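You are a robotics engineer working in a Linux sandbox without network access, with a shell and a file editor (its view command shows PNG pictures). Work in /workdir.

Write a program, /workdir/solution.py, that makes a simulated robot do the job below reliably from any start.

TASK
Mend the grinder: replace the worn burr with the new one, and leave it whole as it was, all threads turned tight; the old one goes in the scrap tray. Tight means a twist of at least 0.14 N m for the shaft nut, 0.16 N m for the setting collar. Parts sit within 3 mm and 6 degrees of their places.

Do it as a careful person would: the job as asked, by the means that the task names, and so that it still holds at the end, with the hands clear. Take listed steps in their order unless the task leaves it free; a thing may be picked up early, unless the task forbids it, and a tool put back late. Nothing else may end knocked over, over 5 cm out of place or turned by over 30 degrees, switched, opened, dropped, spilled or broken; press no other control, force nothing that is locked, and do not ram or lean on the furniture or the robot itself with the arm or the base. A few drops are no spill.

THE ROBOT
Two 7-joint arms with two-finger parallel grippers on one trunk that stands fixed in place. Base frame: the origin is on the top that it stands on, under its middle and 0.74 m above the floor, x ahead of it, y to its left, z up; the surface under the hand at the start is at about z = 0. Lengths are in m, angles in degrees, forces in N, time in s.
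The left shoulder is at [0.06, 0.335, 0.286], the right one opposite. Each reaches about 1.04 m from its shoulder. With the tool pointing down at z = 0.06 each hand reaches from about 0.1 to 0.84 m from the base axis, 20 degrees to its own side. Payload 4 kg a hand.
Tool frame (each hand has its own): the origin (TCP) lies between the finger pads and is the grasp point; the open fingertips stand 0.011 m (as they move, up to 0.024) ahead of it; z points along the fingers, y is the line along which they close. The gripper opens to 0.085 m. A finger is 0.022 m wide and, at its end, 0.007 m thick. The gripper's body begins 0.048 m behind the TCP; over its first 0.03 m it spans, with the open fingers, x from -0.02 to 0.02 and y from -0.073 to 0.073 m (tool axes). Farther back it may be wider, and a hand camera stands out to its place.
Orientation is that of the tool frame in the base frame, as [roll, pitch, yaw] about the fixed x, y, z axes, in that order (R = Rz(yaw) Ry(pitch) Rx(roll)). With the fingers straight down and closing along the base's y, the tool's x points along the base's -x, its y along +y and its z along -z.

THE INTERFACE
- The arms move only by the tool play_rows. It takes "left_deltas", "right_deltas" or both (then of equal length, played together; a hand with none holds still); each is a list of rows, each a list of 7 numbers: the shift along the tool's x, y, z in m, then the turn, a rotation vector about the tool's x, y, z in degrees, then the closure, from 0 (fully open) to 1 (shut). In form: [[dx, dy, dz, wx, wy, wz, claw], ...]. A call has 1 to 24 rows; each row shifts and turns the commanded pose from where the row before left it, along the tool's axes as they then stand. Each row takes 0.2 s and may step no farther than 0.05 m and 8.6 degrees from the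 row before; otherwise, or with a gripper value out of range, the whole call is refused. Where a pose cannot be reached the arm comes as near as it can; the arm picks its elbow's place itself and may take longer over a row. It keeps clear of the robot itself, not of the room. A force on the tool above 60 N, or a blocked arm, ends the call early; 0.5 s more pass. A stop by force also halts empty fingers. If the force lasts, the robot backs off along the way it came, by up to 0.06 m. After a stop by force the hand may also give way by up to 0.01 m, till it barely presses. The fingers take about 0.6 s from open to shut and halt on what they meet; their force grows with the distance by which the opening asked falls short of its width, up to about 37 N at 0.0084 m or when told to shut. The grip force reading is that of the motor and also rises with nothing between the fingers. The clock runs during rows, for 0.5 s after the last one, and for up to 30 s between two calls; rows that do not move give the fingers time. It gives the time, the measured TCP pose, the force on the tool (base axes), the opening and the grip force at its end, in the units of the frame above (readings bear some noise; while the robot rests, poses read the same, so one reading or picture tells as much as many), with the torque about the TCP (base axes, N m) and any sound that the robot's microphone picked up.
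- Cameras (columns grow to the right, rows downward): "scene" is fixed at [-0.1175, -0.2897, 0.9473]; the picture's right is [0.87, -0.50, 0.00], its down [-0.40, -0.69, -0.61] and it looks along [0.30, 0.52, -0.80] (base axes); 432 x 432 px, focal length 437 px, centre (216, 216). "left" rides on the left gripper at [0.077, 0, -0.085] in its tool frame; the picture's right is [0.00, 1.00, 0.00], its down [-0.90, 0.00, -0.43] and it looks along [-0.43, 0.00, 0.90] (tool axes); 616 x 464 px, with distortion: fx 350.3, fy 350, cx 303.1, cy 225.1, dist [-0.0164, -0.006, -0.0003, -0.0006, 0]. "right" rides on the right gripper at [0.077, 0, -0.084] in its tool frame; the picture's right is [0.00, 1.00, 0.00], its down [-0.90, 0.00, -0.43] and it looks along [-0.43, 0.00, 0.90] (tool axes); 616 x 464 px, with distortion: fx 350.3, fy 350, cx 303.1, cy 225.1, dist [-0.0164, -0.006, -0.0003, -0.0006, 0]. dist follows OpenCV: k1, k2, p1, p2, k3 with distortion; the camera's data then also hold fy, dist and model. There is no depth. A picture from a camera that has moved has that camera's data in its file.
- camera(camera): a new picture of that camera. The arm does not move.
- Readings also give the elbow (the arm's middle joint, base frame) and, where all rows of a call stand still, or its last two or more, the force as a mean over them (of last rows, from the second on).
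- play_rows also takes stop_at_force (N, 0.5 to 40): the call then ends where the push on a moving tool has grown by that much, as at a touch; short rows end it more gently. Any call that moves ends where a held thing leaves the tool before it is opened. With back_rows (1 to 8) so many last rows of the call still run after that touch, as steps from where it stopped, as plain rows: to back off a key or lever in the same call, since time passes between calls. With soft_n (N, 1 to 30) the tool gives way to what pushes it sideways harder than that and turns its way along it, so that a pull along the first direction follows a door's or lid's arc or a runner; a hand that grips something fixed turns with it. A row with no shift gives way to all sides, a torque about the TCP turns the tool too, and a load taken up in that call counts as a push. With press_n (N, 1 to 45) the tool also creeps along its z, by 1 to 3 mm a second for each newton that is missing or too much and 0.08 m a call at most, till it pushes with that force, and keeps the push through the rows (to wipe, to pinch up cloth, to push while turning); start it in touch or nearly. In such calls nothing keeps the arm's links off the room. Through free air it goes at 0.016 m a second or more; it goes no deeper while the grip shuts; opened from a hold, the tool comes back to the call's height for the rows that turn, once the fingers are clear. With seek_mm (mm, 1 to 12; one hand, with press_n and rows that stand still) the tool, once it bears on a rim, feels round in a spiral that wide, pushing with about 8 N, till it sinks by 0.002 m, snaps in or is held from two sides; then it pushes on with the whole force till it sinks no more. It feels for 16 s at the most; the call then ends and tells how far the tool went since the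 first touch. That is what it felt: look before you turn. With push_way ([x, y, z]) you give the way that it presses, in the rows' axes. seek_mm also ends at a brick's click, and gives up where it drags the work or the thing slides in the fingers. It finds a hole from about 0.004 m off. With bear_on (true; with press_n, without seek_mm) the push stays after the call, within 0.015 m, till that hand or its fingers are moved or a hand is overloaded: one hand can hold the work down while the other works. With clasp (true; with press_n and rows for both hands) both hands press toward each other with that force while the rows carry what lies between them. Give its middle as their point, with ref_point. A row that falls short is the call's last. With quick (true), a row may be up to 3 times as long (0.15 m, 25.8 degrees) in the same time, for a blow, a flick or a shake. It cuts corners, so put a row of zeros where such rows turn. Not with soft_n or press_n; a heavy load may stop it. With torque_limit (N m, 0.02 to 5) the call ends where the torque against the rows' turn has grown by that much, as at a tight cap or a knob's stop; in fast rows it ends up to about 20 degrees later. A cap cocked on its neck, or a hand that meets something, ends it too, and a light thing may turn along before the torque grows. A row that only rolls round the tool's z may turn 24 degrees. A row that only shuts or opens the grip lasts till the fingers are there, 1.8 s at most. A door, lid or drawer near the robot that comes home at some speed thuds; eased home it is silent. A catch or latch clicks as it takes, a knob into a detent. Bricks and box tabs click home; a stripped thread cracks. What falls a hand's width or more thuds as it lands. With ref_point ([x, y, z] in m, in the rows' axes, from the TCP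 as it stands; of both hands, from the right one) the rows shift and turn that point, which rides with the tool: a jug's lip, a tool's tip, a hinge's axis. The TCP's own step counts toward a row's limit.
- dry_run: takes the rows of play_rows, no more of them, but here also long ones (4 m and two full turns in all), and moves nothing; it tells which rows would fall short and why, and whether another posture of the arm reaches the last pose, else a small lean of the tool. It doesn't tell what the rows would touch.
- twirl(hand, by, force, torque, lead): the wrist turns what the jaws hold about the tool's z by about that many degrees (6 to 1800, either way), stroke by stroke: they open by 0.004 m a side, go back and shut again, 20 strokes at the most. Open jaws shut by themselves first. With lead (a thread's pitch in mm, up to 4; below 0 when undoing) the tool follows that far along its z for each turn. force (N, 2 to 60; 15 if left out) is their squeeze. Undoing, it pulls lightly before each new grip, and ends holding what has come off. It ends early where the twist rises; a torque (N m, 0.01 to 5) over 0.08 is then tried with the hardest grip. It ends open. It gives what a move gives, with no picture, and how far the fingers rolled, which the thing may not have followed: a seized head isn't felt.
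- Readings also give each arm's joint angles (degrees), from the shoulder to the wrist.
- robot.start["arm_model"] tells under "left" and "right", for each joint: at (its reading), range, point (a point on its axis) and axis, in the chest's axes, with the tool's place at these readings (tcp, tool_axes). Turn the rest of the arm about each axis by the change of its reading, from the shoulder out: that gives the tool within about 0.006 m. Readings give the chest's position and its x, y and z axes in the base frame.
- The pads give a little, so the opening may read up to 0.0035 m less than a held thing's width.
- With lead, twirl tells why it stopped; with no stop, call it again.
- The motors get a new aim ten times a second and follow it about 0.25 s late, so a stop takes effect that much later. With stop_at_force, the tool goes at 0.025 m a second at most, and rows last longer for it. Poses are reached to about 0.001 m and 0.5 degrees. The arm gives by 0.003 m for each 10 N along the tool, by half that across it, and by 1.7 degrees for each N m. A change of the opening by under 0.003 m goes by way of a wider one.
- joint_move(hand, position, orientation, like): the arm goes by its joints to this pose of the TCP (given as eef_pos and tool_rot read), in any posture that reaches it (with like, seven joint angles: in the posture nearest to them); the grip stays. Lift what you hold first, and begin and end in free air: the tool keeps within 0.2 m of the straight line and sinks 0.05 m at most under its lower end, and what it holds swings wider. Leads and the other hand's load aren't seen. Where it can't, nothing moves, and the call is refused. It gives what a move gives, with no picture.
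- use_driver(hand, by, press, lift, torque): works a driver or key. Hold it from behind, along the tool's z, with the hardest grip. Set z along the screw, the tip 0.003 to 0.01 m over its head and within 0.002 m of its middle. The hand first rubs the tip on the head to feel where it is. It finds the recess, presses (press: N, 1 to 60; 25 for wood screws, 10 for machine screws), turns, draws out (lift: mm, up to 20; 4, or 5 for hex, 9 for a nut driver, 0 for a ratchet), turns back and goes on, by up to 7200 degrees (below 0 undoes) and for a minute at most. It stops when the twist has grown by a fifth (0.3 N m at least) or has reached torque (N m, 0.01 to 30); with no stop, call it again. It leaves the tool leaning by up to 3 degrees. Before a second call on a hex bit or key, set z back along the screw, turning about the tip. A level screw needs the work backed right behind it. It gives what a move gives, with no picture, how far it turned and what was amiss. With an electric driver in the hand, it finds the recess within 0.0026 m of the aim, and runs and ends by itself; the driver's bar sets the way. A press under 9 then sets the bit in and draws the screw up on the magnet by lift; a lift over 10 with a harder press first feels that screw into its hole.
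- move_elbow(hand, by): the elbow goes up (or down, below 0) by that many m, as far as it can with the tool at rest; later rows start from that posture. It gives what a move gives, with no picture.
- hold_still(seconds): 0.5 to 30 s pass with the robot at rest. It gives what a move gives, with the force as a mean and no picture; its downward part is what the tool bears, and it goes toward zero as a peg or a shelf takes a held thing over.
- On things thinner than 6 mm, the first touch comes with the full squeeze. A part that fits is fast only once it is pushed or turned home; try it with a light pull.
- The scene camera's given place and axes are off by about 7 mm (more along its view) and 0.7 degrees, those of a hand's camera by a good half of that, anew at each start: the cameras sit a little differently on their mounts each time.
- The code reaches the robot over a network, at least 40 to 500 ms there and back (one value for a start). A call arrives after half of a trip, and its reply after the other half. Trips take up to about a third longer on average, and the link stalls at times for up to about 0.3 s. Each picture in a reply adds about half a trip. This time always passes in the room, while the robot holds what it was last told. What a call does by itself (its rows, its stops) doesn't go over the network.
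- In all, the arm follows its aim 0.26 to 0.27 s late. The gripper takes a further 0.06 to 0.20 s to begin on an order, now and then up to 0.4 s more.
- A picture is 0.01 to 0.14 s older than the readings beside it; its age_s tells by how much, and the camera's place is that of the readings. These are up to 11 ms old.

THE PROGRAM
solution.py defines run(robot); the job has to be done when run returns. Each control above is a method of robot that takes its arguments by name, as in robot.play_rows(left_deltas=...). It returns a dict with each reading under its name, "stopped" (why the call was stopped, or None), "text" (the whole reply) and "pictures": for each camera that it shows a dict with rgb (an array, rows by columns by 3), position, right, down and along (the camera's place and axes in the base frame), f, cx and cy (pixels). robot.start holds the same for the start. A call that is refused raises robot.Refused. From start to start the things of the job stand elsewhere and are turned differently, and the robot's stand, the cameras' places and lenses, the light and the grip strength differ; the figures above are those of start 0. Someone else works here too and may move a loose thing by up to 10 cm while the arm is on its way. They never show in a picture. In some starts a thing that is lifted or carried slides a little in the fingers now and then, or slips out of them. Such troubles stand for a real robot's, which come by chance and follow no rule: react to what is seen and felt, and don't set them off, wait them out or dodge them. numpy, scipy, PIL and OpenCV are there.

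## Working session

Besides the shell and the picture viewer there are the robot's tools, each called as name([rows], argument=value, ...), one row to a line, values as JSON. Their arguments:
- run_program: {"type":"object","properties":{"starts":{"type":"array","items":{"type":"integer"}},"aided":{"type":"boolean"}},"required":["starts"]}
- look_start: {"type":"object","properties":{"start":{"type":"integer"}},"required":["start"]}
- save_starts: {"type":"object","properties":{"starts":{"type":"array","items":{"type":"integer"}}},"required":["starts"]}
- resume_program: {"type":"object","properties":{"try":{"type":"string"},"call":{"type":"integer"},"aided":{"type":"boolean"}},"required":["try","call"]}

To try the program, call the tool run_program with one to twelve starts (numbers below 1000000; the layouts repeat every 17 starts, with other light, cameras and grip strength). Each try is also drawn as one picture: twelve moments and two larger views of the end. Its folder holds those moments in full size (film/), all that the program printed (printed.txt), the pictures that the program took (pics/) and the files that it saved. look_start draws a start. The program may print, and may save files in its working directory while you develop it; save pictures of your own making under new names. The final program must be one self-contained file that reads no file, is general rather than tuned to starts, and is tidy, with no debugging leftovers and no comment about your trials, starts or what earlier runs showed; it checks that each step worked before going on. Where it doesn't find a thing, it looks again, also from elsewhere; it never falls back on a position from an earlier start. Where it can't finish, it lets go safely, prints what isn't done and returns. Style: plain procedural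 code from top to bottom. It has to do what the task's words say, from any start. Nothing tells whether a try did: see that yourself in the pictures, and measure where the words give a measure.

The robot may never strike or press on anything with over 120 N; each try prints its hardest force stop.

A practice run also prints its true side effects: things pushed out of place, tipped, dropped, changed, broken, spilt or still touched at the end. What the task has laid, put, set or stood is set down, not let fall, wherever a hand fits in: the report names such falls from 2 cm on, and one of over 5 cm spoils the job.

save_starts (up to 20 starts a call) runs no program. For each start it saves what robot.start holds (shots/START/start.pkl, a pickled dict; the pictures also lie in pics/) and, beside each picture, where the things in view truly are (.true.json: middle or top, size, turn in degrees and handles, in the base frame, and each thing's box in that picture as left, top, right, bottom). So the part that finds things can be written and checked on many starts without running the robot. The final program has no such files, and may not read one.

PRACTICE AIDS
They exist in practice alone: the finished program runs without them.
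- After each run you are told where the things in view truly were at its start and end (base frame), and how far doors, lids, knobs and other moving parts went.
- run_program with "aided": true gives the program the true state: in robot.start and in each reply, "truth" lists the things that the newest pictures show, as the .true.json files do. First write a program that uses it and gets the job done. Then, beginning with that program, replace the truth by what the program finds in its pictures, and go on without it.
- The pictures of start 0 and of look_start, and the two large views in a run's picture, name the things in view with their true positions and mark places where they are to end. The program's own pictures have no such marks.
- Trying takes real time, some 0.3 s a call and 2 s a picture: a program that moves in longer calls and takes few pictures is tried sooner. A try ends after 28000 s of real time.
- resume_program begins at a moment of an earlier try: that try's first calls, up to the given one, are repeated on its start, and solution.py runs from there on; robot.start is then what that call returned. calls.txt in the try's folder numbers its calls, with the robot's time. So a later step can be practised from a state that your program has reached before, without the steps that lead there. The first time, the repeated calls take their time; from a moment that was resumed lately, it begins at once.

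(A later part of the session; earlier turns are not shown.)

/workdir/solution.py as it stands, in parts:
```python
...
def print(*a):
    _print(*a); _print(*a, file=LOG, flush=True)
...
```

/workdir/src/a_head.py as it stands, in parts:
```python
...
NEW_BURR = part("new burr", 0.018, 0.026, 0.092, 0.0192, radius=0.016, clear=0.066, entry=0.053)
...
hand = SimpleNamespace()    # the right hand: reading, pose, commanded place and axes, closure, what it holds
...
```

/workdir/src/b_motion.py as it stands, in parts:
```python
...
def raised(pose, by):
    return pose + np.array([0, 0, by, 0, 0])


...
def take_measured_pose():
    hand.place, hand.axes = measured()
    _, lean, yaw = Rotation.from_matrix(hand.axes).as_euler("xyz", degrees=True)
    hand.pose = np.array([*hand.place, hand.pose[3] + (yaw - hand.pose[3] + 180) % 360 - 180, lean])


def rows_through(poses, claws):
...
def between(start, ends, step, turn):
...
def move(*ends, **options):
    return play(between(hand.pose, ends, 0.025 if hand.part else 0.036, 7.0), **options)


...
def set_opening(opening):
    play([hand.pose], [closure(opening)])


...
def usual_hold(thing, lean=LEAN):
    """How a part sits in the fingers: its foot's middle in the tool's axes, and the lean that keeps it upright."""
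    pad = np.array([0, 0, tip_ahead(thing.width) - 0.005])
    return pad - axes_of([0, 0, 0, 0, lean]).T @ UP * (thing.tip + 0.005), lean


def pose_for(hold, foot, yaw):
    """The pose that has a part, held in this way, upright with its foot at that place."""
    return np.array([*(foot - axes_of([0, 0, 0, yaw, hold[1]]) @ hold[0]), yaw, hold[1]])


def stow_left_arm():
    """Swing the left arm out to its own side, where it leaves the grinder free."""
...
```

run_program(starts=[106,109,110,112], aided=true)

```text
start 106: the program ran to its end; ended at 900 s after 382 calls; force stops 0; side effects: none; picture: runs/027_start106/film.png
truly, at the start (base frame, m): new burr middle [0.113, 0.025, 0.013], turned -100.0 degrees; bean throat middle [0.064, 0.13, 0.137], turned -90.0 degrees; shaft nut middle [0.064, 0.13, 0.136], turned -90.0 degrees; setting collar middle [0.064, 0.13, 0.112], turned -90.0 degrees; scrap top [0.21, -0.096, 0.004], turned -98.0 degrees; grinder leaflet middle [0.33, 0.249, 0.133], turned -86.0 degrees; scrap tray middle [0.21, -0.096, 0.014], turned -98.0 degrees
truly, at the end (base frame, m): new burr middle [0.064, 0.131, 0.105], turned -93.0 degrees; feed worm middle [0.065, 0.13, 0.124], turned -67.0 degrees; grinding ring middle [0.064, 0.13, 0.106], turned -99.0 degrees; bean throat middle [0.064, 0.129, 0.137], turned -128.0 degrees; shaft nut middle [0.064, 0.13, 0.136], turned -52.0 degrees; setting collar middle [0.064, 0.13, 0.112], turned -131.0 degrees; worn burr middle [0.209, -0.096, 0.017], turned -97.0 degrees; scrap top [0.21, -0.096, 0.004], turned -98.0 degrees; grinder leaflet middle [0.33, 0.249, 0.133], turned -86.0 degrees; scrap tray middle [0.21, -0.096, 0.014], turned -98.0 degrees
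 feed worm change mm [0.9 0.2 0.6] tilt 0 yaw -60.0 w 0.0218
   found feed worm [0.1, -0.071, 0.006] -58.0 0 off [ 0.     -0.0009  0.    ]
== take_apart worn burr call 176 t 424.5
   hold worn burr change mm [ 0.3  0.1 -0. ] tilt 0 yaw -90.0 w 0.0187
   hold worn burr change mm [ 0.3 -0.3 -0.6] tilt 0 yaw -97.0 w 0.0187
   found worn burr [0.209, -0.096, 0.017] -97.0 0 off [-0.001  0.     0.   ]
== put_together new burr call 194 t 453.1
   found new burr [0.113, 0.025, 0.013] -100.0 0 off [0. 0. 0.]
   hold new burr change mm [0.7 0.1 0.6] tilt 0 yaw -92.0 w 0.0193
   seated {'name': 'new burr', 'centre': [0.064, 0.131, 0.105], 'size': [0.032, 0.032, 0.026], 'yaw': -93.0, 'tilt': 0, 'foot_top_z': [0.092, 0.118]}
== put_together feed worm call 214 t 479.3
   found feed worm [0.1, -0.071, 0.006] -58.0 0 off [0. 0. 0.]
   hold feed worm change mm [ 0.9 -0.3 -0.8] tilt 0 yaw -65.0 w 0.0224
   seated {'name': 'feed worm', 'centre': [0.065, 0.13, 0.124], 'size': [0.022, 0.022, 0.012], 'yaw': -65.0, 'tilt': 0, 'foot_top_z': [0.118, 0.13]}
== put_together shaft nut call 233 t 505.2
   found shaft nut [0.175, 0.079, 0.006] -110.0 0 off [0. 0. 0.]
   hold shaft nut change mm [-0.  -0.1 -0.8] tilt 1 yaw -104.0 w 0.0198
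   seated {'name': 'shaft nut', 'centre': [0.064, 0.13, 0.136], 'size': [0.02, 0.019, 0.012], 'yaw': -52.0, 'tilt': 0, 'foot_top_z': [0.13, 0.142]}
== put_together grinding ring call 291 t 687.3
   found grinding ring [0.325, -0.121, 0.014] -121.0 0 off [0. 0. 0.]
   hold grinding ring change mm [ 0.   0.3 -0.7] tilt 0 yaw -99.0 w 0.0436
   seated {'name': 'grinding ring', 'centre': [0.064, 0.13, 0.106], 'size': [0.044, 0.044, 0.028], 'yaw': -99.0, 'tilt': 0, 'foot_top_z': [0.092, 0.12]}
== put_together setting collar call 315 t 726.6
   found setting collar [0.276, -0.245, 0.018] -142.0 0 off [0. 0. 0.]
   hold setting collar change mm [-0.2  0.5 -0.4] tilt 0 yaw -135.0 w 0.059
   seated {'name': 'setting collar', 'centre': [0.064, 0.13, 0.112], 'size': [0.059, 0.059, 0.036], 'yaw': -131.0, 'tilt': 0, 'foot_top_z': [0.094, 0.13]}
== put_together bean throat call 360 t 867.1
   found bean throat [0.15, 0.229, 0.015] -60.0 0 off [0. 0. 0.]
   hold bean throat change mm [-0.9 -0.  -0.1] tilt 0 yaw -127.0 w 0.0541
   seated {'name': 'bean throat', 'centre': [0.064, 0.129, 0.137], 'size': [0.054, 0.054, 0.03], 'yaw': -128.0, 'tilt': 0, 'foot_top_z': [0.122, 0.152]}
the grinder is mended
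end t 899.9 calls 382 strokes -91.5 16.5 axis [0.06396143 0.12989093]

start 109: the program ran to its end; ended at 437 s after 178 calls; force stops 0; side effects: none; picture: runs/027_start109/film.png
truly, at the start (base frame, m): bean throat middle [0.064, 0.13, 0.137], turned -90.0 degrees; shaft nut middle [0.064, 0.13, 0.136], turned -90.0 degrees; setting collar middle [0.064, 0.13, 0.112], turned -90.0 degrees; scrap top [0.176, -0.193, 0.004], turned -77.0 degrees; grinder leaflet middle [0.237, 0.134, 0.133], turned -88.0 degrees; scrap tray middle [0.176, -0.193, 0.014], turned -77.0 degrees
truly, at the end (base frame, m): feed worm middle [0.064, 0.13, 0.124], turned -86.0 degrees; grinding ring middle [0.251, -0.394, 0.014], turned -90.0 degrees; setting collar middle [0.3, -0.294, 0.018], turned -141.0 degrees; worn burr middle [0.064, 0.13, 0.105], turned -90.0 degrees; scrap top [0.176, -0.193, 0.004], turned -77.0 degrees; grinder leaflet middle [0.237, 0.134, 0.133], turned -88.0 degrees; scrap tray middle [0.176, -0.193, 0.014], turned -77.0 degrees
== take_apart bean throat call 32 t 55.2
   hold bean throat change mm [-0.  -0.7  0.3] tilt 0 yaw -90.0 w 0.0535
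   hold bean throat change mm [-0.3  0.6 -0.5] tilt 1 yaw -90.0 w 0.0535
   found bean throat [0.3, -0.171, 0.015] -90.0 0 off [ 0.     -0.0005  0.    ]
== take_apart setting collar call 52 t 84.3
   hold setting collar change mm [ 0.8 -0.1 -0.3] tilt 0 yaw -87.0 w 0.0585
   hold setting collar change mm [ 0.1  0.3 -0.2] tilt 0 yaw -142.0 w 0.0585
   found setting collar [0.3, -0.294, 0.018] -141.0 0 off [0.     0.0011 0.    ]
== take_apart grinding ring call 92 t 206.3
   hold grinding ring change mm [-0.4  0.2 -0.2] tilt 0 yaw -90.0 w 0.0434
   hold grinding ring change mm [-0.6 -0.1 -0.6] tilt 0 yaw -90.0 w 0.0434
   found grinding ring [0.251, -0.394, 0.014] -90.0 0 off [0.001  0.0011 0.    ]
== take_apart shaft nut call 110 t 238.7
   hold shaft nut change mm [-1.9 -0.2  0.1] tilt 0 yaw -55.0 w 0.0193
   hold shaft nut change mm [-0.1 -0.   0. ] tilt 0 yaw -139.0 w 0.0193
   found shaft nut [0.325, -0.419, 0.006] -139.0 0 off [0.     0.0011 0.    ]
== take_apart feed worm call 166 t 415.5
   hold feed worm change mm [-1.1  0.  -0.8] tilt 0 yaw -90.0 w 0.0215
stopped: no room to stand the feed worm
not done: take off the feed worm, take off the worn burr, put on the new burr, put on the feed worm, put on the shaft nut, put on the grinding ring, put on the setting collar, put on the bean throat
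end t 437.1 calls 178 strokes -91.5 16.5 axis [0.06395706 0.12992301]

start 110: the program ran to its end; ended at 541 s after 357 calls; force stops 0; side effects: none; picture: runs/027_start110/film.png
truly, at the start (base frame, m): new burr middle [0.024, 0.129, 0.013], turned -97.0 degrees; bean throat middle [0.064, 0.23, 0.137], turned -90.0 degrees; setting collar middle [0.064, 0.23, 0.112], turned -90.0 degrees; scrap top [0.17, -0.079, 0.004], turned -114.0 degrees; grinder leaflet middle [0.283, 0.288, 0.133], turned -106.0 degrees; scrap tray middle [0.17, -0.079, 0.014], turned -114.0 degrees
truly, at the end (base frame, m): new burr middle [-0.066, 0.166, 0.013], turned -98.0 degrees; feed worm middle [0.326, -0.296, 0.006], turned -90.0 degrees; grinding ring middle [0.299, -0.22, 0.014], turned -90.0 degrees; bean throat middle [0.324, -0.02, 0.015], turned -90.0 degrees; setting collar middle [0.301, -0.119, 0.018], turned -110.0 degrees; worn burr middle [0.17, -0.079, 0.017], turned -75.0 degrees; scrap top [0.17, -0.079, 0.004], turned -114.0 degrees; scrap tray middle [0.17, -0.079, 0.014], turned -114.0 degrees
 throat change mm [-1.1  0.3 -0.4] tilt 0 yaw -90.0 w 0.0539
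   hold bean throat change mm [-0.8  0.2 -0.9] tilt 0 yaw -90.0 w 0.0539
   found bean throat [0.324, -0.02, 0.015] -90.0 0 off [-0.001   0.0005  0.    ]
== take_apart setting collar call 45 t 56.8
   hold setting collar change mm [-0.1 -0.6  0.4] tilt 0 yaw -88.0 w 0.0588
   hold setting collar change mm [0.1 0.2 0.1] tilt 0 yaw -111.0 w 0.0584
   found setting collar [0.301, -0.119, 0.018] -110.0 0 off [0.001  0.0009 0.    ]
== take_apart grinding ring call 107 t 205.8
   hold grinding ring change mm [ 0.8 -0.2 -0.6] tilt 0 yaw -90.0 w 0.0437
   hold grinding ring change mm [-0.1  0.4 -0.6] tilt 0 yaw -90.0 w 0.0437
   found grinding ring [0.299, -0.22, 0.014] -90.0 0 off [-0.001  -0.0001  0.    ]
== take_apart shaft nut call 125 t 234.3
   hold shaft nut change mm [-0.2 -0.1  0.4] tilt 0 yaw -119.0 w 0.0193
   hold shaft nut change mm [ 0.4 -0.3  0.8] tilt 0 yaw -146.0 w 0.0193
   found shaft nut [0.125, 0.055, 0.006] -146.0 0 off [ 0.     -0.0001  0.    ]
== take_apart feed worm call 211 t 440.1
   hold feed worm change mm [-0.2 -0.7  0.1] tilt 1 yaw -90.0 w 0.021
   hold feed worm change mm [-0.1  0.7 -2.1] tilt 1 yaw -90.0 w 0.021
   found feed worm [0.326, -0.296, 0.006] -90.0 0 off [ 0.001  -0.0011  0.    ]
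== take_apart worn burr call 228 t 465.5
   hold worn burr change mm [0.3 0.1 0.5] tilt 0 yaw -90.0 w 0.0187
   hold worn burr change mm [-0.6 -0.5 -0.3] tilt 0 yaw -75.0 w 0.0187
   found worn burr [0.17, -0.079, 0.017] -75.0 0 off [0. 0. 0.]
== put_together new burr call 246 t 493.2
   found new burr [0.024, 0.129, 0.013] -97.0 0 off [0. 0. 0.]
SEARCH new burr
    {'name': 'new burr', 'centre': [-0.066, 0.166, 0.013], 'size': [0.032, 0.032, 0.026], 'yaw': -98.0, 'tilt': 0, 'foot_top_z': [0.0, 0.026]}
    {'name': 'new burr', 'centre': [-0.066, 0.166, 0.013], 'size': [0.032, 0.032, 0.026], 'yaw': -98.0, 'tilt': 0, 'foot_top_z': [0.0, 0.026]}
    {'name': 'new burr', 'centre': [-0.066, 0.166, 0.013], 'size': [0.032, 0.032, 0.026], 'yaw': -98.0, 'tilt': 0, 'foot_top_z': [0.0, 0.026]}
    {'name': 'new burr', 'centre': [-0.066, 0.166, 0.013], 'size': [0.032, 0.032, 0.026], 'yaw': -98.0, 'tilt': 0, 'foot_top_z': [0.0, 0.026]}
stopped: the hand can't get at the new burr
not done: put on the new burr, put on the feed worm, put on the shaft nut, put on the grinding ring, put on the setting collar, put on the bean throat
end t 541.1 calls 357 strokes -102.0 -48.0 axis [0.06399592 0.23010043]

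start 112: the program ran to its end; ended at 966 s after 380 calls; force stops 0; side effects: none; picture: runs/027_start112/film.png
truly, at the start (base frame, m): new burr middle [0.174, 0.152, 0.013], turned -56.0 degrees; bean throat middle [0.164, 0.23, 0.137], turned -90.0 degrees; setting collar middle [0.164, 0.23, 0.112], turned -90.0 degrees; scrap top [0.187, -0.065, 0.004], turned -66.0 degrees; grinder leaflet middle [0.326, 0.258, 0.133], turned -86.0 degrees
truly, at the end (base frame, m): new burr middle [0.164, 0.23, 0.105], turned -20.0 degrees; feed worm middle [0.164, 0.23, 0.124], turned -84.0 degrees; grinding ring middle [0.164, 0.23, 0.106], turned -83.0 degrees; bean throat middle [0.164, 0.231, 0.137], turned -80.0 degrees; shaft nut middle [0.164, 0.23, 0.136], turned -50.0 degrees; setting collar middle [0.164, 0.23, 0.112], turned -24.0 degrees; worn burr middle [0.187, -0.064, 0.017], turned -82.0 degrees; scrap top [0.187, -0.065, 0.004], turned -66.0 degrees; grinder leaflet middle [0.326, 0.258, 0.133], turned -86.0 degrees; scrap tray middle [0.187, -0.065, 0.014], turned -66.0 degrees
   hold feed worm change mm [0.4 0.  0.3] tilt 0 yaw -90.0 w 0.0215
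   found feed worm [0.249, -0.195, 0.006] -90.0 0 off [-0.001   0.0002  0.    ]
== take_apart worn burr call 184 t 462.2
   hold worn burr change mm [-0.7 -0.1  0.4] tilt 1 yaw -90.0 w 0.0188
   hold worn burr change mm [-0.2  0.2  0.1] tilt 0 yaw -82.0 w 0.0188
   found worn burr [0.187, -0.064, 0.017] -82.0 0 off [0.    0.001 0.   ]
== put_together new burr call 201 t 493.1
   found new burr [0.174, 0.152, 0.013] -56.0 0 off [0. 0. 0.]
   hold new burr change mm [-0.3 -0.2  0.1] tilt 0 yaw -20.0 w 0.0189
   seated {'name': 'new burr', 'centre': [0.164, 0.23, 0.105], 'size': [0.032, 0.032, 0.026], 'yaw': -20.0, 'tilt': 0, 'foot_top_z': [0.092, 0.118]}
== put_together feed worm call 220 t 521.9
   found feed worm [0.249, -0.195, 0.006] -90.0 0 off [0. 0. 0.]
   hold feed worm change mm [ 0.2  0.3 -0.9] tilt 0 yaw -82.0 w 0.0212
   seated {'name': 'feed worm', 'centre': [0.164, 0.23, 0.124], 'size': [0.022, 0.022, 0.012], 'yaw': -82.0, 'tilt': 0, 'foot_top_z': [0.118, 0.13]}
== put_together shaft nut call 239 t 552.9
   found shaft nut [0.4, -0.095, 0.006] -110.0 0 off [0. 0. 0.]
   hold shaft nut change mm [-0.5  0.4 -1.4] tilt 0 yaw -104.0 w 0.0194
   seated {'name': 'shaft nut', 'centre': [0.164, 0.23, 0.136], 'size': [0.02, 0.019, 0.012], 'yaw': -50.0, 'tilt': 0, 'foot_top_z': [0.13, 0.142]}
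== put_together grinding ring call 294 t 742.4
   found grinding ring [0.324, -0.145, 0.014] -90.0 0 off [0. 0. 0.]
   hold grinding ring change mm [ 1.  -1.4 -0.1] tilt 0 yaw -83.0 w 0.0441
   seated {'name': 'grinding ring', 'centre': [0.164, 0.23, 0.106], 'size': [0.044, 0.044, 0.028], 'yaw': -83.0, 'tilt': 0, 'foot_top_z': [0.092, 0.12]}
== put_together setting collar call 315 t 776.7
   found setting collar [0.325, -0.044, 0.018] -36.0 0 off [0. 0. 0.]
   hold setting collar change mm [ 0.6  0.1 -0.1] tilt 1 yaw -29.0 w 0.0586
   seated {'name': 'setting collar', 'centre': [0.164, 0.23, 0.112], 'size': [0.059, 0.059, 0.036], 'yaw': -24.0, 'tilt': 0, 'foot_top_z': [0.094, 0.13]}
== put_together bean throat call 359 t 917.8
   found bean throat [0.1, 0.105, 0.015] -90.0 0 off [0. 0. 0.]
   hold bean throat change mm [-1.   0.3 -0.5] tilt 0 yaw -82.0 w 0.0544
   seated {'name': 'bean throat', 'centre': [0.164, 0.231, 0.137], 'size': [0.054, 0.054, 0.03], 'yaw': -80.0, 'tilt': 0, 'foot_top_z': [0.122, 0.152]}
the grinder is mended
end t 966.2 calls 380 strokes -91.5 16.5 axis [0.1640044 0.2298441]
```

```bash
cd /workdir && sed -n '/put_together new burr/,$p' runs/027_start110/log.txt | cut -c1-290 | head -70; sed -n '/take_apart feed worm/,$p' runs/027_start109/log.txt | cut -c1-290 | head -30
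```

```text
== put_together new burr call 246 t 493.2
247 deliver/fetch/set_opening/play 1 t 494.3 [0.1728, -0.0823, 0.0921] [180.0, 9.8, -59.8] F [-0.1, 0.8, -0.6] T 0.0 w 0.0377   [('w burr', [0.024, 0.129, 0.013], -97.0, 0)]
248 fetch/first_route/route_to/reachable dry_run every row is in reach
249 fetch/go/move/play 12 t 497.6 [0.0265, 0.1258, 0.0875] [179.8, 9.9, -45.2] F [-0.4, 0.0, 0.2] T 0.02 w 0.0377   [('w burr', [0.024, 0.129, 0.013], -97.0, 0)]
250 deliver/fetch/find_part/snap camera 
   found new burr [0.024, 0.129, 0.013] -97.0 0 off [0. 0. 0.]
251 fetch/go/move/play 1 t 498.7 [0.0267, 0.1261, 0.0719] [179.8, 9.9, -45.2] F [0.3, 0.5, -0.8] T 0.03 w 0.0377   [('w burr', [-0.01, 0.143, 0.013], -97.0, 0)]
252 fetch/feel_down/move/play 1 4 t 500.5 [0.0262, 0.1261, 0.0447] [179.8, 9.9, -45.2] F [0.1, -0.6, -0.4] T 0.01 w 0.0377   [('w burr', [-0.066, 0.166, 0.013], -98.0, 0)]
253 fetch/settle/move/play 1 t 501.5 [0.0261, 0.1279, 0.0439] [-179.7, 10.0, -44.8] F [0.9, 1.0, 0.2] T -0.02 w 0.0377   [('w burr', [-0.066, 0.166, 0.013], -98.0, 0)]
254 fetch/settle/move/play 1 t 502.3 [0.0269, 0.1264, 0.0432] [-179.8, 9.9, -44.8] F [0.0, 0.8, 0.0] T 0.01 w 0.0377   [('w burr', [-0.066, 0.166, 0.013], -98.0, 0)]
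255 fetch/grip/set_opening/play 1 t 503.7 [0.0268, 0.1264, 0.0432] [-179.8, 9.9, -44.8] F [-0.3, -0.1, 0.7] T 0.0 w 0.0   [('w burr', [-0.066, 0.166, 0.013], -98.0, 0)]
256 fetch/release/set_opening/play 1 t 505.1 [0.0268, 0.1264, 0.0432] [-179.8, 9.9, -44.8] F [0.0, 0.2, -0.6] T 0.0 w 0.0383   [('w burr', [-0.066, 0.166, 0.013], -98.0, 0)]
257 fetch/go/move/play 2 t 506.2 [0.0271, 0.1266, 0.0889] [179.8, 10.3, -44.9] F [-0.1, -0.1, -0.8] T -0.01 w 0.0383   [('w burr', [-0.066, 0.166, 0.013], -98.0, 0)]
258 deliver/fetch/set_opening/play 1 t 507.0 [0.0273, 0.1267, 0.0873] [179.8, 10.2, -44.9] F [0.4, -0.3, 0.2] T 0.02 w 0.0383   [('w burr', [-0.066, 0.166, 0.013], -98.0, 0)]
259 fetch/go/move/play 1 t 507.9 [0.026, 0.1275, 0.0885] [-179.8, 9.9, -45.4] F [-0.4, 0.5, 0.6] T -0.01 w 0.0383   [('w burr', [-0.066, 0.166, 0.013], -98.0, 0)]
260 deliver/fetch/find_part/snap camera 
SEARCH new burr
261 fetch/search/set_opening/play 1 t 509.5 [0.0258, 0.1266, 0.0885] [-179.8, 10.0, -45.0] F [0.4, 0.3, 0.3] T 0.02 w 0.0851   [('w burr', [-0.066, 0.166, 0.013], -98.0, 0)]
262 search/go/move/play 9 t 512.0 [0.026, 0.1286, 0.4009] [-179.9, 9.8, -45.1] F [0.3, 0.9, -0.2] T -0.03 w 0.0851   [('w burr', [-0.066, 0.166, 0.013], -98.0, 0)]
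263 search/go/move/play 11 t 515.0 [0.2587, -0.1791, 0.3983] [180.0, 0.3, -0.1] F [0.1, 0.2, 0.5] T -0.01 w 0.0851   [('w burr', [-0.066, 0.166, 0.013], -98.0, 0)]
264 deliver/fetch/search/snap camera 
    {'name': 'new burr', 'centre': [-0.066, 0.166, 0.013], 'size': [0.032, 0.032, 0.026], 'yaw': -98.0, 'tilt': 0, 'foot_top_z': [0.0, 0.026]}
265 search/go/move/play 8 t 518.4 [0.2405, 0.0999, 0.4009] [179.9, 0.1, 0.0] F [-0.8, 0.2, -0.3] T 0.0 w 0.0851   [('w burr', [-0.066, 0.166, 0.013], -98.0, 0)]
266 deliver/fetch/search/snap camera 
    {'name': 'new burr', 'centre': [-0.066, 0.166, 0.013], 'size': [0.032, 0.032, 0.026], 'yaw': -98.0, 'tilt': 0, 'foot_top_z': [0.0, 0.026]}
267 search/go/move/play 12 t 522.4 [0.2205, 0.0206, 0.3986] [-179.9, -0.4, -79.9] F [0.1, -0.1, -0.5] T 0.02 w 0.0851   [('w burr', [-0.066, 0.166, 0.013], -98.0, 0)]
268 deliver/fetch/search/snap camera 
    {'name': 'new burr', 'centre': [-0.066, 0.166, 0.013], 'size': [0.032, 0.032, 0.026], 'yaw': -98.0, 'tilt': 0, 'foot_top_z': [0.0, 0.026]}
269 search/go/move/play 6 t 524.5 [0.2601, -0.1807, 0.3978] [179.7, 0.2, -89.9] F [-0.2, 0.4, 0.7] T -0.03 w 0.0851   [('w burr', [-0.066, 0.166, 0.013], -98.0, 0)]
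270 deliver/fetch/search/snap camera 
    {'name': 'new burr', 'centre': [-0.066, 0.166, 0.013], 'size': [0.032, 0.032, 0.026], 'yaw': -98.0, 'tilt': 0, 'foot_top_z': [0.0, 0.026]}
271 deliver/fetch/set_opening/play 1 t 526.1 [0.2601, -0.1797, 0.4] [-179.9, -0.1, -89.9] F [-0.3, -0.6, -1.1] T -0.02 w 0.0384   [('w burr', [-0.066, 0.166, 0.013], -98.0, 0)]
272 fetch/first_route/route_to/reachable dry_run right hand would fall short: row 3 (row 3: the arm would meet the robot's body; short by 0.097 m and 11.0 degrees; another posture of the arm reaches 
273 fetch/first_route/route_to/reachable dry_run right hand would fall short: row 3 (row 3: the arm would meet the robot's body; short by 0.081 m and 7.0 degrees; another posture of the arm reaches t
274 fetch/first_route/route_to/reachable dry_run right hand would fall short: row 3 (row 3: the arm would meet the robot's body; short by 0.085 m and 9.0 degrees; another posture of the arm reaches t
275 fetch/first_route/route_to/reachable dry_run right hand would fall short: row 3 (row 3: the arm would meet the robot's body; short by 0.101 m and 8.0 degrees; another posture of the arm reaches t
276 fetch/first_route/route_to/reachable dry_run right hand would fall short: row 3 (row 3: the arm would meet the robot's body; short by 0.075 m and 9.0 degrees; another posture of the arm reaches t
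277 fetch/first_route/route_to/reachable dry_run right hand would fall short: row 3 (row 3: the arm would meet the robot's body; short by 0.068 m and 6.0 degrees; another posture of the arm reaches t
278 fetch/first_route/route_to/reachable dry_run right hand would fall short: row 3 (row 3: the arm would meet the robot's body; short by 0.087 m and 12.0 degrees; another posture of the arm reaches 
279 fetch/first_route/route_to/reachable dry_run right hand would fall short: row 3 (row 3: the arm would meet the robot's body; short by 0.08 m and 8.0 degrees; another posture of the arm reaches th
280 fetch/first_route/route_to/reachable dry_run right hand would fall short: row 3 (row 3: the arm would meet the robot's body; short by 0.07 m and 9.0 degrees; another posture of the arm reaches th
281 fetch/first_route/route_to/reachable dry_run right hand would fall short: row 3 (row 3: the arm would meet the robot's body; short by 0.089 m and 8.0 degrees; another posture of the arm reaches t
282 fetch/first_route/route_to/reachable dry_run right hand would fall short: row 3 (row 3: the arm would meet the robot's body; short by 0.073 m and 11.0 degrees; another posture of the arm reaches 
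283 fetch/first_route/route_to/reachable dry_run right hand would fall short: row 3 (row 3: the arm would meet the robot's body; short by 0.066 m and 7.0 degrees; another posture of the arm reaches t
284 fetch/first_route/route_to/reachable dry_run right hand would fall short: row 5 (row 5: the arm would meet the robot's body; short by 0.086 m and 27.0 degrees; another posture of the arm reaches 
285 fetch/first_route/route_to/reachable dry_run right hand would fall short: row 5 (row 5: the arm would meet the robot's body; short by 0.101 m and 25.0 degrees; another posture of the arm reaches 
286 fetch/first_route/route_to/reachable dry_run right hand would fall short: row 5 (row 5: the arm would meet the robot's body; short by 0.085 m and 27.0 degrees; another posture of the arm reaches 
287 fetch/first_route/route_to/reachable dry_run right hand would fall short: row 5 (row 5: the arm would meet the robot's body; short by 0.086 m and 19.0 degrees; another posture of the arm reaches 
288 fetch/first_route/route_to/reachable dry_run right hand would fall short: row 5 (row 5: the arm would meet the robot's body; short by 0.098 m and 18.0 degrees; another posture of the arm reaches 
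289 fetch/first_route/route_to/reachable dry_run right hand would fall short: row 5 (row 5: the arm would meet the robot's body; short by 0.068 m and 19.0 degrees; another posture of the arm reaches 
290 fetch/first_route/route_to/reachable dry_run right hand would fall short: row 3 (row 3: the arm would meet the robot's body; short by 0.085 m and 8.0 degrees; another posture of the arm reaches t
291 fetch/first_route/route_to/reachable dry_run right hand would fall short: row 3 (row 3: the arm would meet the robot's body; short by 0.081 m and 5.0 degrees; another posture of the arm reaches t
292 fetch/first_route/route_to/reachable dry_run right hand would fall short: row 3 (row 3: the arm would meet the robot's body; short by 0.082 m and 7.0 degrees; another posture of the arm reaches t
293 fetch/first_route/route_to/reachable dry_run right hand would fall short: row 3 (row 3: the arm would meet the robot's body; short by 0.074 m and 5.0 degrees; another posture of the arm reaches t
294 fetch/first_route/route_to/reachable dry_run right hand would fall short: row 3 (row 3: the arm would meet the robot's body; short by 0.099 m and 9.0 degrees; another posture of the arm reaches t
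295 fetch/first_route/route_to/reachable dry_run right hand would fall short: row 3 (row 3: the arm would meet the robot's body; short by 0.085 m and 7.0 degrees; another posture of the arm reaches t
296 fetch/first_route/route_to/reachable dry_run right hand would fall short: row 7 (row 7: the arm would meet the robot's body; short by 0.103 m and 28.0 degrees; another posture of the arm reaches 
297 fetch/first_route/route_to/reachable dry_run right hand would fall short: row 7 (row 7: the arm would meet the robot's body; short by 0.085 m and 29.0 degrees; another posture of the arm reaches 
298 fetch/first_route/route_to/reachable dry_run right hand would fall short: row 7 (row 7: the arm would meet the robot's body; short by 0.101 m and 25.0 degrees; another posture of the arm reaches 
299 fetch/first_route/route_to/reachable dry_run right hand would fall short: row 7 (row 7: the arm would meet the robot's body; short by 0.112 m and 22.0 degrees; another posture of the arm reaches 
300 fetch/first_route/route_to/reachable dry_run right hand would fall short: row 7 (row 7: the arm would meet the robot's body; short by 0.084 m and 26.0 degrees; another posture of the arm reaches 
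301 fetch/first_route/route_to/reachable dry_run right hand would fall short: row 5 (row 5: the arm would meet the robot's body; short by 0.007 m and 2.0 degrees; another posture of the arm reaches t
302 fetch/first_route/route_to/reachable dry_run right hand would fall short: row 3, 4, 5 (row 3: the arm would meet the robot's body; short by 0.135 m and 3.0 degrees; another posture of the arm rea
303 fetch/first_route/route_to/reachable dry_run right hand would fall short: row 3, 4, 5 (row 3: the arm would meet the robot's body; short by 0.137 m and 3.0 degrees; another posture of the arm rea
304 fetch/first_route/route_to/reachable dry_run right hand would fall short: row 3, 4, 5 (row 3: the arm would meet the robot's body; short by 0.107 m and 1.0 degrees; another posture of the arm rea
305 fetch/first_route/route_to/reachable dry_run right hand would fall short: row 3, 4, 5 (row 3: the arm would meet the robot's body; short by 0.14 m and 2.0 degrees; another posture of the arm reac
306 fetch/first_route/route_to/reachable dry_run right hand would fall short: row 3, 4, 5 (row 3: the arm would meet the robot's body; short by 0.092 m and 2.0 degrees; another posture of the arm rea
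307 fetch/first_route/route_to/reachable dry_run right hand would fall short: row 3, 4, 5 (row 3: the arm would meet the robot's body; short by 0.108 m and 2.0 degrees; another posture of the arm rea
308 fetch/first_route/route_to/reachable dry_run right hand would fall short: row 7 (row 7: the arm would meet the robot's body; short by 0.103 m and 29.0 degrees; another posture of the arm reaches 
309 fetch/first_route/route_to/reachable dry_run right hand would fall short: row 7 (row 7: the arm would meet the robot's body; short by 0.082 m and 29.0 degrees; another posture of the arm reaches 
== take_apart feed worm call 166 t 415.5
167 take_off/reach_round/set_opening/play 1 t 417.0 [0.3274, -0.4244, 0.0714] [179.9, 10.4, -67.4] F [-0.2, -0.6, -0.3] T -0.01 w 0.0321   
168 reach_round/travel/route_to/reachable dry_run every row is in reach
169 travel/go/move/play 22 t 422.7 [0.0671, 0.124, 0.19] [-179.8, 10.1, -37.2] F [0.0, -0.3, -0.9] T -0.01 w 0.0321   
170 reach_round/feel_down/move/play 2 6 t 425.3 [0.0683, 0.1261, 0.1458] [-180.0, 10.0, -37.6] F [-0.6, -0.4, 0.1] T -0.03 w 0.0321   
171 reach_round/settle/move/play 1 t 426.3 [0.0671, 0.1272, 0.1457] [-180.0, 9.9, -37.6] F [-0.8, -0.6, 0.5] T -0.01 w 0.0321   
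172 reach_round/settle/move/play 1 t 427.3 [0.0671, 0.1281, 0.1455] [-180.0, 10.0, -37.6] F [-0.2, -0.5, 0.9] T -0.01 w 0.0321   
173 take_off/grip/set_opening/play 1 t 428.5 [0.0661, 0.128, 0.1465] [-180.0, 10.0, -37.6] F [0.0, -0.4, 0.0] T 0.02 w 0.0215   
174 take_off/lift_out/move/play 2 8 t 430.9 [0.066, 0.1277, 0.1865] [-180.0, 10.0, -37.6] F [-0.3, -0.4, 0.7] T -0.01 w 0.0215   
175 take_off/lift_out/see_hold/snap camera 
   hold feed worm change mm [-1.1  0.  -0.8] tilt 0 yaw -90.0 w 0.0215
176 let_go_safely/feel_down/move/play 8 3 t 433.9 [0.0658, 0.1278, 0.1539] [-180.0, 9.9, -37.5] F [-0.7, -0.4, 0.0] T 0.01 w 0.0215 stopped in row 2 (right hand): the force on the tool changed by as much as was asked; the commanded pose now l  [('d worm', [0.063, 0.13, 0.132], -89.0, 0)]
177 let_go_safely/release/set_opening/play 1 t 435.7 [0.066, 0.1279, 0.1537] [179.9, 10.0, -37.6] F [-0.5, 0.9, -0.4] T 0.0 w 0.0316   [('d worm', [0.064, 0.13, 0.124], -86.0, 0)]
178 let_go_safely/move/play 3 t 437.1 [0.0646, 0.1268, 0.2505] [-179.9, 9.9, -37.5] F [-0.6, 0.5, -0.3] T -0.04 w 0.0316   [('d worm', [0.064, 0.13, 0.124], -86.0, 0)]
stopped: no room to stand the feed worm
not done: take off the feed worm, take off the worn burr, put on the new burr, put on the feed worm, put on the shaft nut, put on the grinding ring, put on the setting collar, put on the bean throat
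end t 437.1 calls 178 strokes -91.5 16.5 axis [0.06395706 0.12992301]
```

```bash
cd /workdir && sed -n '/take_apart shaft nut/,/take_apart feed/p' runs/027_start112/log.txt | cut -c1-250 | head -24; ls -la runs/027_start110/ runs/027_start110/film
```

```text
== take_apart shaft nut call 112 t 249.7
113 unscrew/reach_round/set_opening/play 1 t 252.1 [0.3276, -0.1463, 0.0806] [-180.0, 10.0, -37.5] F [1.0, -0.1, 0.3] T -0.01 w 0.0301   
114 reach_round/travel/route_to/reachable dry_run every row is in reach
115 travel/go/move/play 17 t 257.1 [0.1649, 0.2259, 0.19] [180.0, 10.1, -91.4] F [-0.2, -0.8, -0.1] T -0.01 w 0.0301   
116 reach_round/feel_down/move/play 1 6 t 259.3 [0.1639, 0.2259, 0.1583] [-179.9, 10.0, -91.4] F [-0.2, 0.0, -1.5] T 0.02 w 0.0301   
117 reach_round/settle/move/play 1 t 260.4 [0.1644, 0.226, 0.1576] [-179.9, 10.1, -91.4] F [-0.6, 0.0, 0.0] T -0.03 w 0.0301   
118 take_off/unscrew/regrip/play 4 t 262.4 [0.1641, 0.226, 0.1577] [180.0, 10.1, -91.4] F [-1.1, -0.3, -0.1] T 0.03 w 0.0193   
119 take_apart/take_off/unscrew/play 14 t 266.2 [0.1678, 0.2311, 0.1579] [179.9, 10.3, 16.4] F [-2.7, -2.6, 2.3] T -0.02 w 0.0188   
120 take_off/unscrew/regrip/play 17 t 271.6 [0.1641, 0.2266, 0.1581] [179.7, 10.1, -91.8] F [-1.3, 0.0, 1.3] T 0.01 w 0.0192   
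121 take_apart/take_off/unscrew/play 14 t 275.4 [0.1672, 0.2309, 0.1584] [180.0, 10.2, 16.6] F [-2.9, 2.6, 2.5] T 0.02 w 0.0192   
122 take_off/unscrew/regrip/play 17 t 281.7 [0.164, 0.2253, 0.1579] [179.9, 10.1, -91.6] F [-1.5, -0.9, 0.5] T -0.02 w 0.0185   
123 take_apart/take_off/unscrew/play 14 t 285.4 [0.1682, 0.2312, 0.1584] [179.7, 9.8, 16.5] F [-0.9, 1.0, -0.9] T 0.02 w 0.0185   
124 take_off/unscrew/regrip/play 17 t 290.4 [0.1639, 0.2264, 0.1578] [-179.9, 10.1, -91.4] F [-2.1, 2.3, 0.3] T 0.02 w 0.0185   
125 take_apart/take_off/unscrew/play 14 t 294.2 [0.1673, 0.2311, 0.1581] [-180.0, 10.0, 16.5] F [-2.1, 3.2, 0.6] T -0.01 w 0.0185   
126 take_off/unscrew/regrip/play 17 t 299.2 [0.1638, 0.2257, 0.1584] [179.7, 9.9, -91.7] F [-2.6, 0.1, -0.3] T 0.02 w 0.0185   
127 take_apart/take_off/unscrew/play 14 t 303.0 [0.1683, 0.2312, 0.1588] [179.8, 9.9, 16.6] F [-1.5, 2.5, 0.4] T -0.04 w 0.0185   
128 take_off/unscrew/regrip/play 17 t 307.9 [0.1638, 0.2257, 0.1596] [179.9, 10.3, -91.7] F [-2.0, 1.1, 0.0] T 0.02 w 0.0194   
129 take_apart/take_off/unscrew/play 14 t 311.6 [0.1679, 0.2312, 0.1597] [-179.9, 10.1, 16.7] F [-2.3, 1.6, 1.3] T -0.06 w 0.019   
130 take_off/unscrew/regrip/play 17 t 316.4 [0.164, 0.225, 0.1591] [-180.0, 9.8, -91.7] F [-3.0, -0.5, 0.2] T 0.02 w 0.019   
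131 take_apart/take_off/unscrew/play 14 t 320.1 [0.1689, 0.2315, 0.1596] [179.9, 9.6, 16.5] F [0.0, 5.0, -0.3] T -0.01 w 0.019   
132 take_off/unscrew/regrip/play 17 t 325.5 [0.1641, 0.2256, 0.1598] [179.8, 9.8, -91.6] F [-2.3, 1.4, 1.0] T 0.0 w 0.019   
133 take_apart/take_off/unscrew/play 14 t 329.3 [0.1682, 0.2314, 0.1603] [179.8, 10.1, 16.7] F [-1.8, 1.9, 1.5] T -0.04 w 0.019   
134 take_off/unscrew/regrip/play 17 t 334.2 [0.1642, 0.2254, 0.1595] [179.7, 10.1, -91.7] F [-2.4, 0.2, 0.5] T 0.03 w 0.019   
135 take_apart/take_off/unscrew/play 14 t 337.9 [0.1681, 0.2313, 0.1596] [-179.9, 9.7, 16.6] F [-2.3, 2.8, -0.5] T -0.03 w 0.019   
runs/027_start110/:
total 28776
drwxr-xr-x  4 agent agent     4096 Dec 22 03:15 .
drwxr-xr-x 32 agent agent     4096 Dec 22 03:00 ..
-rw-r--r--  1 agent agent     7372 Jan  1  1970 calls.txt
drwxr-xr-x  2 agent agent     4096 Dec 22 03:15 film
-rw-r--r--  1 agent agent   928766 Jan  1  1970 film.png
-rw-r--r--  1 agent agent    55908 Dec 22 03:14 log.txt
drwxr-xr-x  2 agent agent     4096 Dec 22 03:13 pics
-rw-r--r--  1 agent agent     2553 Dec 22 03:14 printed.txt
-rw-r--r--  1 agent agent 28411195 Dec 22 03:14 shots.pkl
-rw-r--r--  1 agent agent    31522 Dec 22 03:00 solution.py

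runs/027_start110/film:
total 1672
drwxr-xr-x 2 agent agent   4096 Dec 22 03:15 .
drwxr-xr-x 4 agent agent   4096 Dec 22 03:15 ..
-rw-r--r-- 1 agent agent 189676 Jan  1  1970 00_0s.png
-rw-r--r-- 1 agent agent 140936 Jan  1  1970 01_28s.png
-rw-r--r-- 1 agent agent 142257 Jan  1  1970 02_52s.png
-rw-r--r-- 1 agent agent 129394 Jan  1  1970 03_80s.png
-rw-r--r-- 1 agent agent 129488 Jan  1  1970 04_104s.png
-rw-r--r-- 1 agent agent 128473 Jan  1  1970 05_132s.png
-rw-r--r-- 1 agent agent 128481 Jan  1  1970 06_168s.png
-rw-r--r-- 1 agent agent 129479 Jan  1  1970 07_212s.png
-rw-r--r-- 1 agent agent 129031 Jan  1  1970 08_270s.png
-rw-r--r-- 1 agent agent 129347 Jan  1  1970 09_358s.png
-rw-r--r-- 1 agent agent 130814 Jan  1  1970 10_445s.png
-rw-r--r-- 1 agent agent 175395 Jan  1  1970 11_541s.png
```

View /workdir/runs/027_start110/film.png

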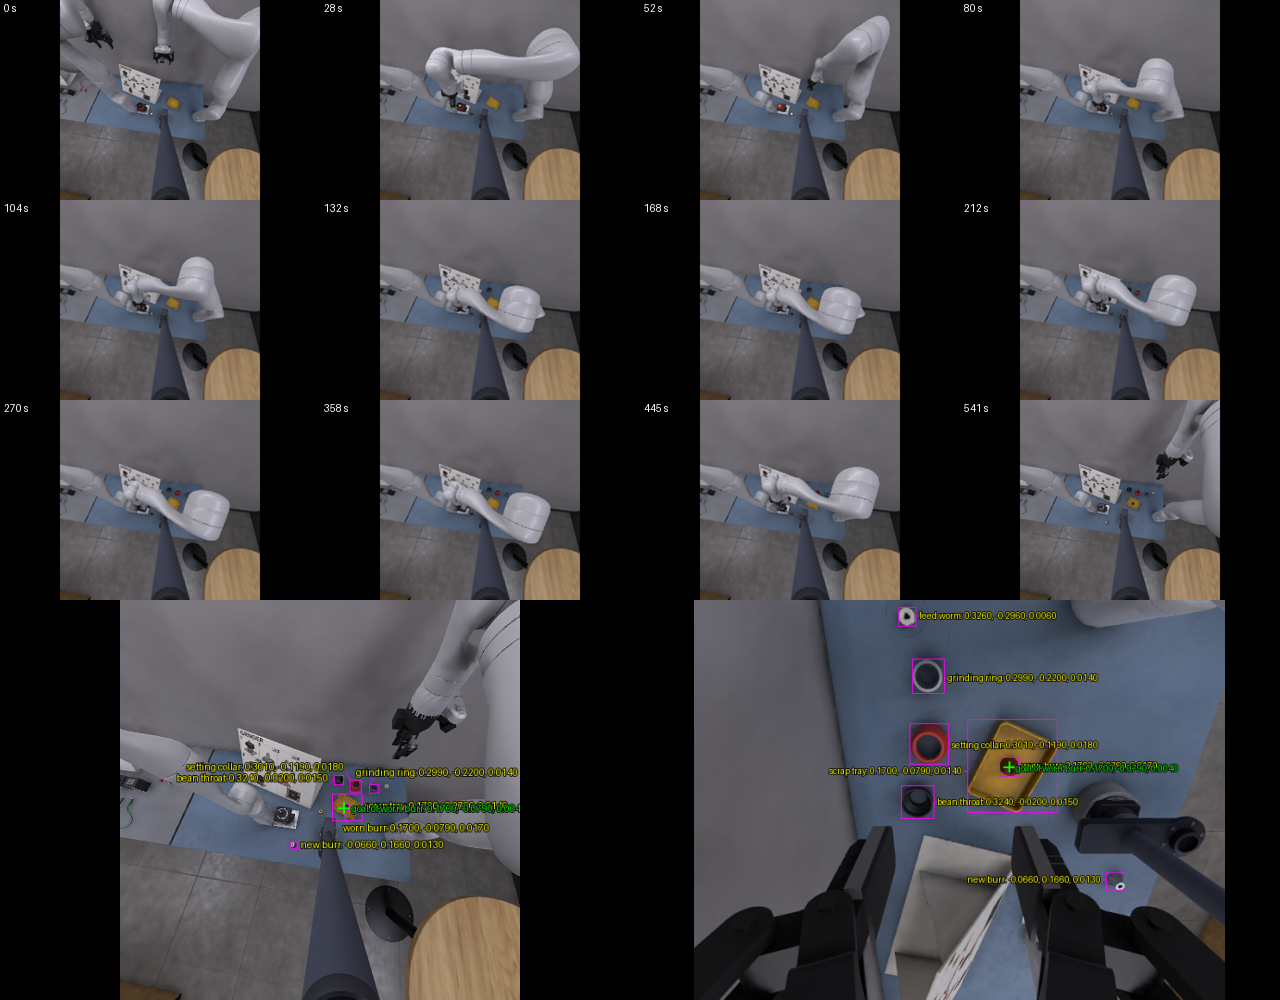

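```bash
cd /workdir && python3 - <<'E'
import pickle,json,glob,numpy as np
for i in list(range(18))+[24,25,41]:
    s=pickle.load(open(f'shots/{i}/start.pkl','rb')); print(i,np.round(s['pictures']['scene']['position'],3), end=' | ')
for d in glob.glob('runs/027*'): print(d, json.load(open(d+'/pics/000_scene.json'))['position'])
E
cat > dev/t_reach.py <<'E'


def run(the_robot):
    global robot
    robot = the_robot
    hand.reading, hand.part, hand.claw, hand.pose = robot.start, None, 0.0, np.array([0, 0, 0, 180.0, 0])
    take_measured_pose()
    stow_left_arm()
    move(np.array([min(hand.pose[0], 0.33), hand.pose[1], 0.40, 180, 0]))
    move(np.array([0.2, 0.05, 0.40, 0, 0])); set_opening(0.038)
    move(np.array([0.15, 0.1, 0.25, 0, 0]))
    def dry(ends):
        poses = between(hand.pose, [np.array(e, float) for e in ends], 0.5, 45.0)
        return robot.dry_run(right_deltas=rows_through(poses, [hand.claw] * len(poses)))["text"]
    print(hand.reading["right_elbow"])
    for z in (0.03, 0.1, 0.15, 0.2, 0.3, 0.4):
        print("front", z, dry([[0.2, 0, z, 90, 0], [-0.05, 0, z, 90, 0]])[:330])
        print("left", z, dry([[0.1, 0.16, z, 0, 0], [-0.15, 0.16, z, 0, 0]])[:330])
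    for xy in ([-0.066, 0.166], [-0.09, 0.12], [-0.05, 0.09], [-0.07, 0.22], [0.0, 0.08], [0.0, -0.09], [0.04, -0.15], [-0.02, -0.13]):
        for lean in (10, 20, 30, 40, -10, -20, -30, -40):
            out = ""
            for yaw in range(-90, 241, 30):
                if (lean > 0) != (yaw <= 90) and yaw != 90 and xy[1] > 0: out += " "; continue
                pose = pose_for(usual_hold(NEW_BURR, lean), np.array([*xy, 0]), yaw)
                t = dry([[0.15, 0.1 if xy[1] > 0 else -0.05, 0.2, yaw, lean], raised(pose, 0.1), pose])
                out += "O" if "fall short" not in t else ("a" if "another posture of the arm reaches" in t else ".")
            print(xy, "%4d" % lean, out, flush=True)
E
cat src/a_head.py src/b_motion.py dev/t_reach.py > solution.py
```

```text
0 [-0.118 -0.29   0.947] | 1 [-0.244  0.385  1.351] | 2 [-0.097  0.014  0.797] | 3 [-0.087  0.193  1.089] | 4 [-0.539  0.661  1.015] | 5 [-0.285  0.536  0.888] | 6 [-0.234 -0.518  0.632] | 7 [-0.66  -0.805  0.607] | 8 [-0.091  0.008  0.801] | 9 [-0.13   0.184  0.998] | 10 [-0.23  -0.441  0.718] | 11 [-0.08   1.35   0.507] | 12 [-0.318 -0.213  0.918] | 13 [-0.315  0.286  1.321] | 14 [-0.324 -0.42   0.763] | 15 [-0.65  -1.014  0.992] | 16 [-0.269 -0.374  1.226] | 17 [-0.222  0.267  1.054] | 24 [-0.229 -0.371  0.853] | 25 [-0.098 -0.004  0.795] | 41 [-0.29  -0.401  0.819] | runs/027_start110 [-0.1026, 0.0089, 0.7919]
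runs/027_start109 [-0.2344, 0.0367, 0.9768]
runs/027_start112 [-0.2617, -0.5387, 0.3433]
runs/027_start106 [-0.1889, 0.2014, 1.0323]
```

run_program(starts=[110], aided=true)

```text
start 110: the program ran to its end; ended at 99 s after 567 calls; force stops 0; side effects: none; picture: runs/028_start110/film.png
truly, at the start (base frame, m): new burr middle [0.024, 0.129, 0.013], turned -97.0 degrees; bean throat middle [0.064, 0.23, 0.137], turned -90.0 degrees; setting collar middle [0.064, 0.23, 0.112], turned -90.0 degrees; scrap top [0.17, -0.079, 0.004], turned -114.0 degrees; grinder leaflet middle [0.283, 0.288, 0.133], turned -106.0 degrees; scrap tray middle [0.17, -0.079, 0.014], turned -114.0 degrees
truly, at the end (base frame, m): new burr middle [0.024, 0.129, 0.013], turned -97.0 degrees; bean throat middle [0.064, 0.23, 0.137], turned -90.0 degrees; shaft nut middle [0.064, 0.23, 0.136], turned -90.0 degrees; setting collar middle [0.064, 0.23, 0.112], turned -90.0 degrees; scrap top [0.17, -0.079, 0.004], turned -114.0 degrees; grinder leaflet middle [0.283, 0.288, 0.133], turned -106.0 degrees; scrap tray middle [0.17, -0.079, 0.014], turned -114.0 degrees
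from here)
left 0.2 every row is in reach
front 0.3 right hand would fall short: row 3 (row 3: the arm would meet the robot's body; short by 0.065 m and 0.0 degrees; no clear posture reaches the last pose from here)
left 0.3 every row is in reach
front 0.4 right hand would fall short: row 3 (row 3: the arm would meet the robot's body; short by 0.039 m and 0.0 degrees; no clear posture reaches the last pose from here)
left 0.4 every row is in reach
[-0.066, 0.166]   10 aOOOOOO     
[-0.066, 0.166]   20 .OOOOOO     
[-0.066, 0.166]   30 ..OO...     
[-0.066, 0.166]   40 ..OO...     
[-0.066, 0.166]  -10       OOOOOO
[-0.066, 0.166]  -20       .OOOOO
[-0.066, 0.166]  -30       .OOO..
[-0.066, 0.166]  -40       ..OO..
[-0.09, 0.12]   10 .aOOOOO     
[-0.09, 0.12]   20 ..OOOOO     
[-0.09, 0.12]   30 ...OO.O     
[-0.09, 0.12]   40 a.OOO.a     
[-0.09, 0.12]  -10       .OOOOO
[-0.09, 0.12]  -20       ..OOOO
[-0.09, 0.12]  -30       ..OOO.
[-0.09, 0.12]  -40       a.OOO.
[-0.05, 0.09]   10 ..aOOOO     
[-0.05, 0.09]   20 ..a.OOO     
[-0.05, 0.09]   30 ..a.OOO     
[-0.05, 0.09]   40 ....O..     
[-0.05, 0.09]  -10       ..OOOO
[-0.05, 0.09]  -20       ..a.OO
[-0.05, 0.09]  -30       ..a.OO
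[-0.05, 0.09]  -40       ....O.
[-0.07, 0.22]   10 aOOOaaa     
[-0.07, 0.22]   20 aOOO...     
[-0.07, 0.22]   30 .OOO..a     
[-0.07, 0.22]   40 .OOO...     
[-0.07, 0.22]  -10       OOOOOO
[-0.07, 0.22]  -20       OOOO..
[-0.07, 0.22]  -30       .OOO..
[-0.07, 0.22]  -40       .OOO..
[0.0, 0.08]   10 .O...OO     
[0.0, 0.08]   20 .....OO     
[0.0, 0.08]   30 .....OO     
[0.0, 0.08]   40 .......     
[0.0, 0.08]  -10       .O....
[0.0, 0.08]  -20       .....O
[0.0, 0.08]  -30       .....O
[0.0, 0.08]  -40       ......
[0.0, -0.09]   10 ...O.O...OO.
[0.0, -0.09]   20 ...O.a...aO.
[0.0, -0.09]   30 ...O.....aO.
[0.0, -0.09]   40 ...O.....aO.
[0.0, -0.09]  -10 ...OO....O.O
[0.0, -0.09]  -20 ...OO....O.a
[0.0, -0.09]  -30 ...aO....O..
[0.0, -0.09]  -40 ...aO....O..
[0.04, -0.15]   10 .....OOO....
[0.04, -0.15]   20 ....OOOOO...
[0.04, -0.15]   30 ...OOO..aO..
[0.04, -0.15]   40 ...OOO..aa..
[0.04, -0.15]  -10 OO.........O
[0.04, -0.15]  -20 OOO.......OO
[0.04, -0.15]  -30 O.aO.....OOO
[0.04, -0.15]  -40 O.aO.....OOO
[-0.02, -0.13]   10 ....OO.aOO..
[-0.02, -0.13]   20 ....O...aOO.
[-0.02, -0.13]   30 ....O...aOO.
[-0.02, -0.13]   40 ...OOO.aaaO.
[-0.02, -0.13]  -10 OOOO......OO
[-0.02, -0.13]  -20 ..OOa.....OO
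[-0.02, -0.13]  -30 ..aOO.....OO
[-0.02, -0.13]  -40 .aaOO....OO.
```

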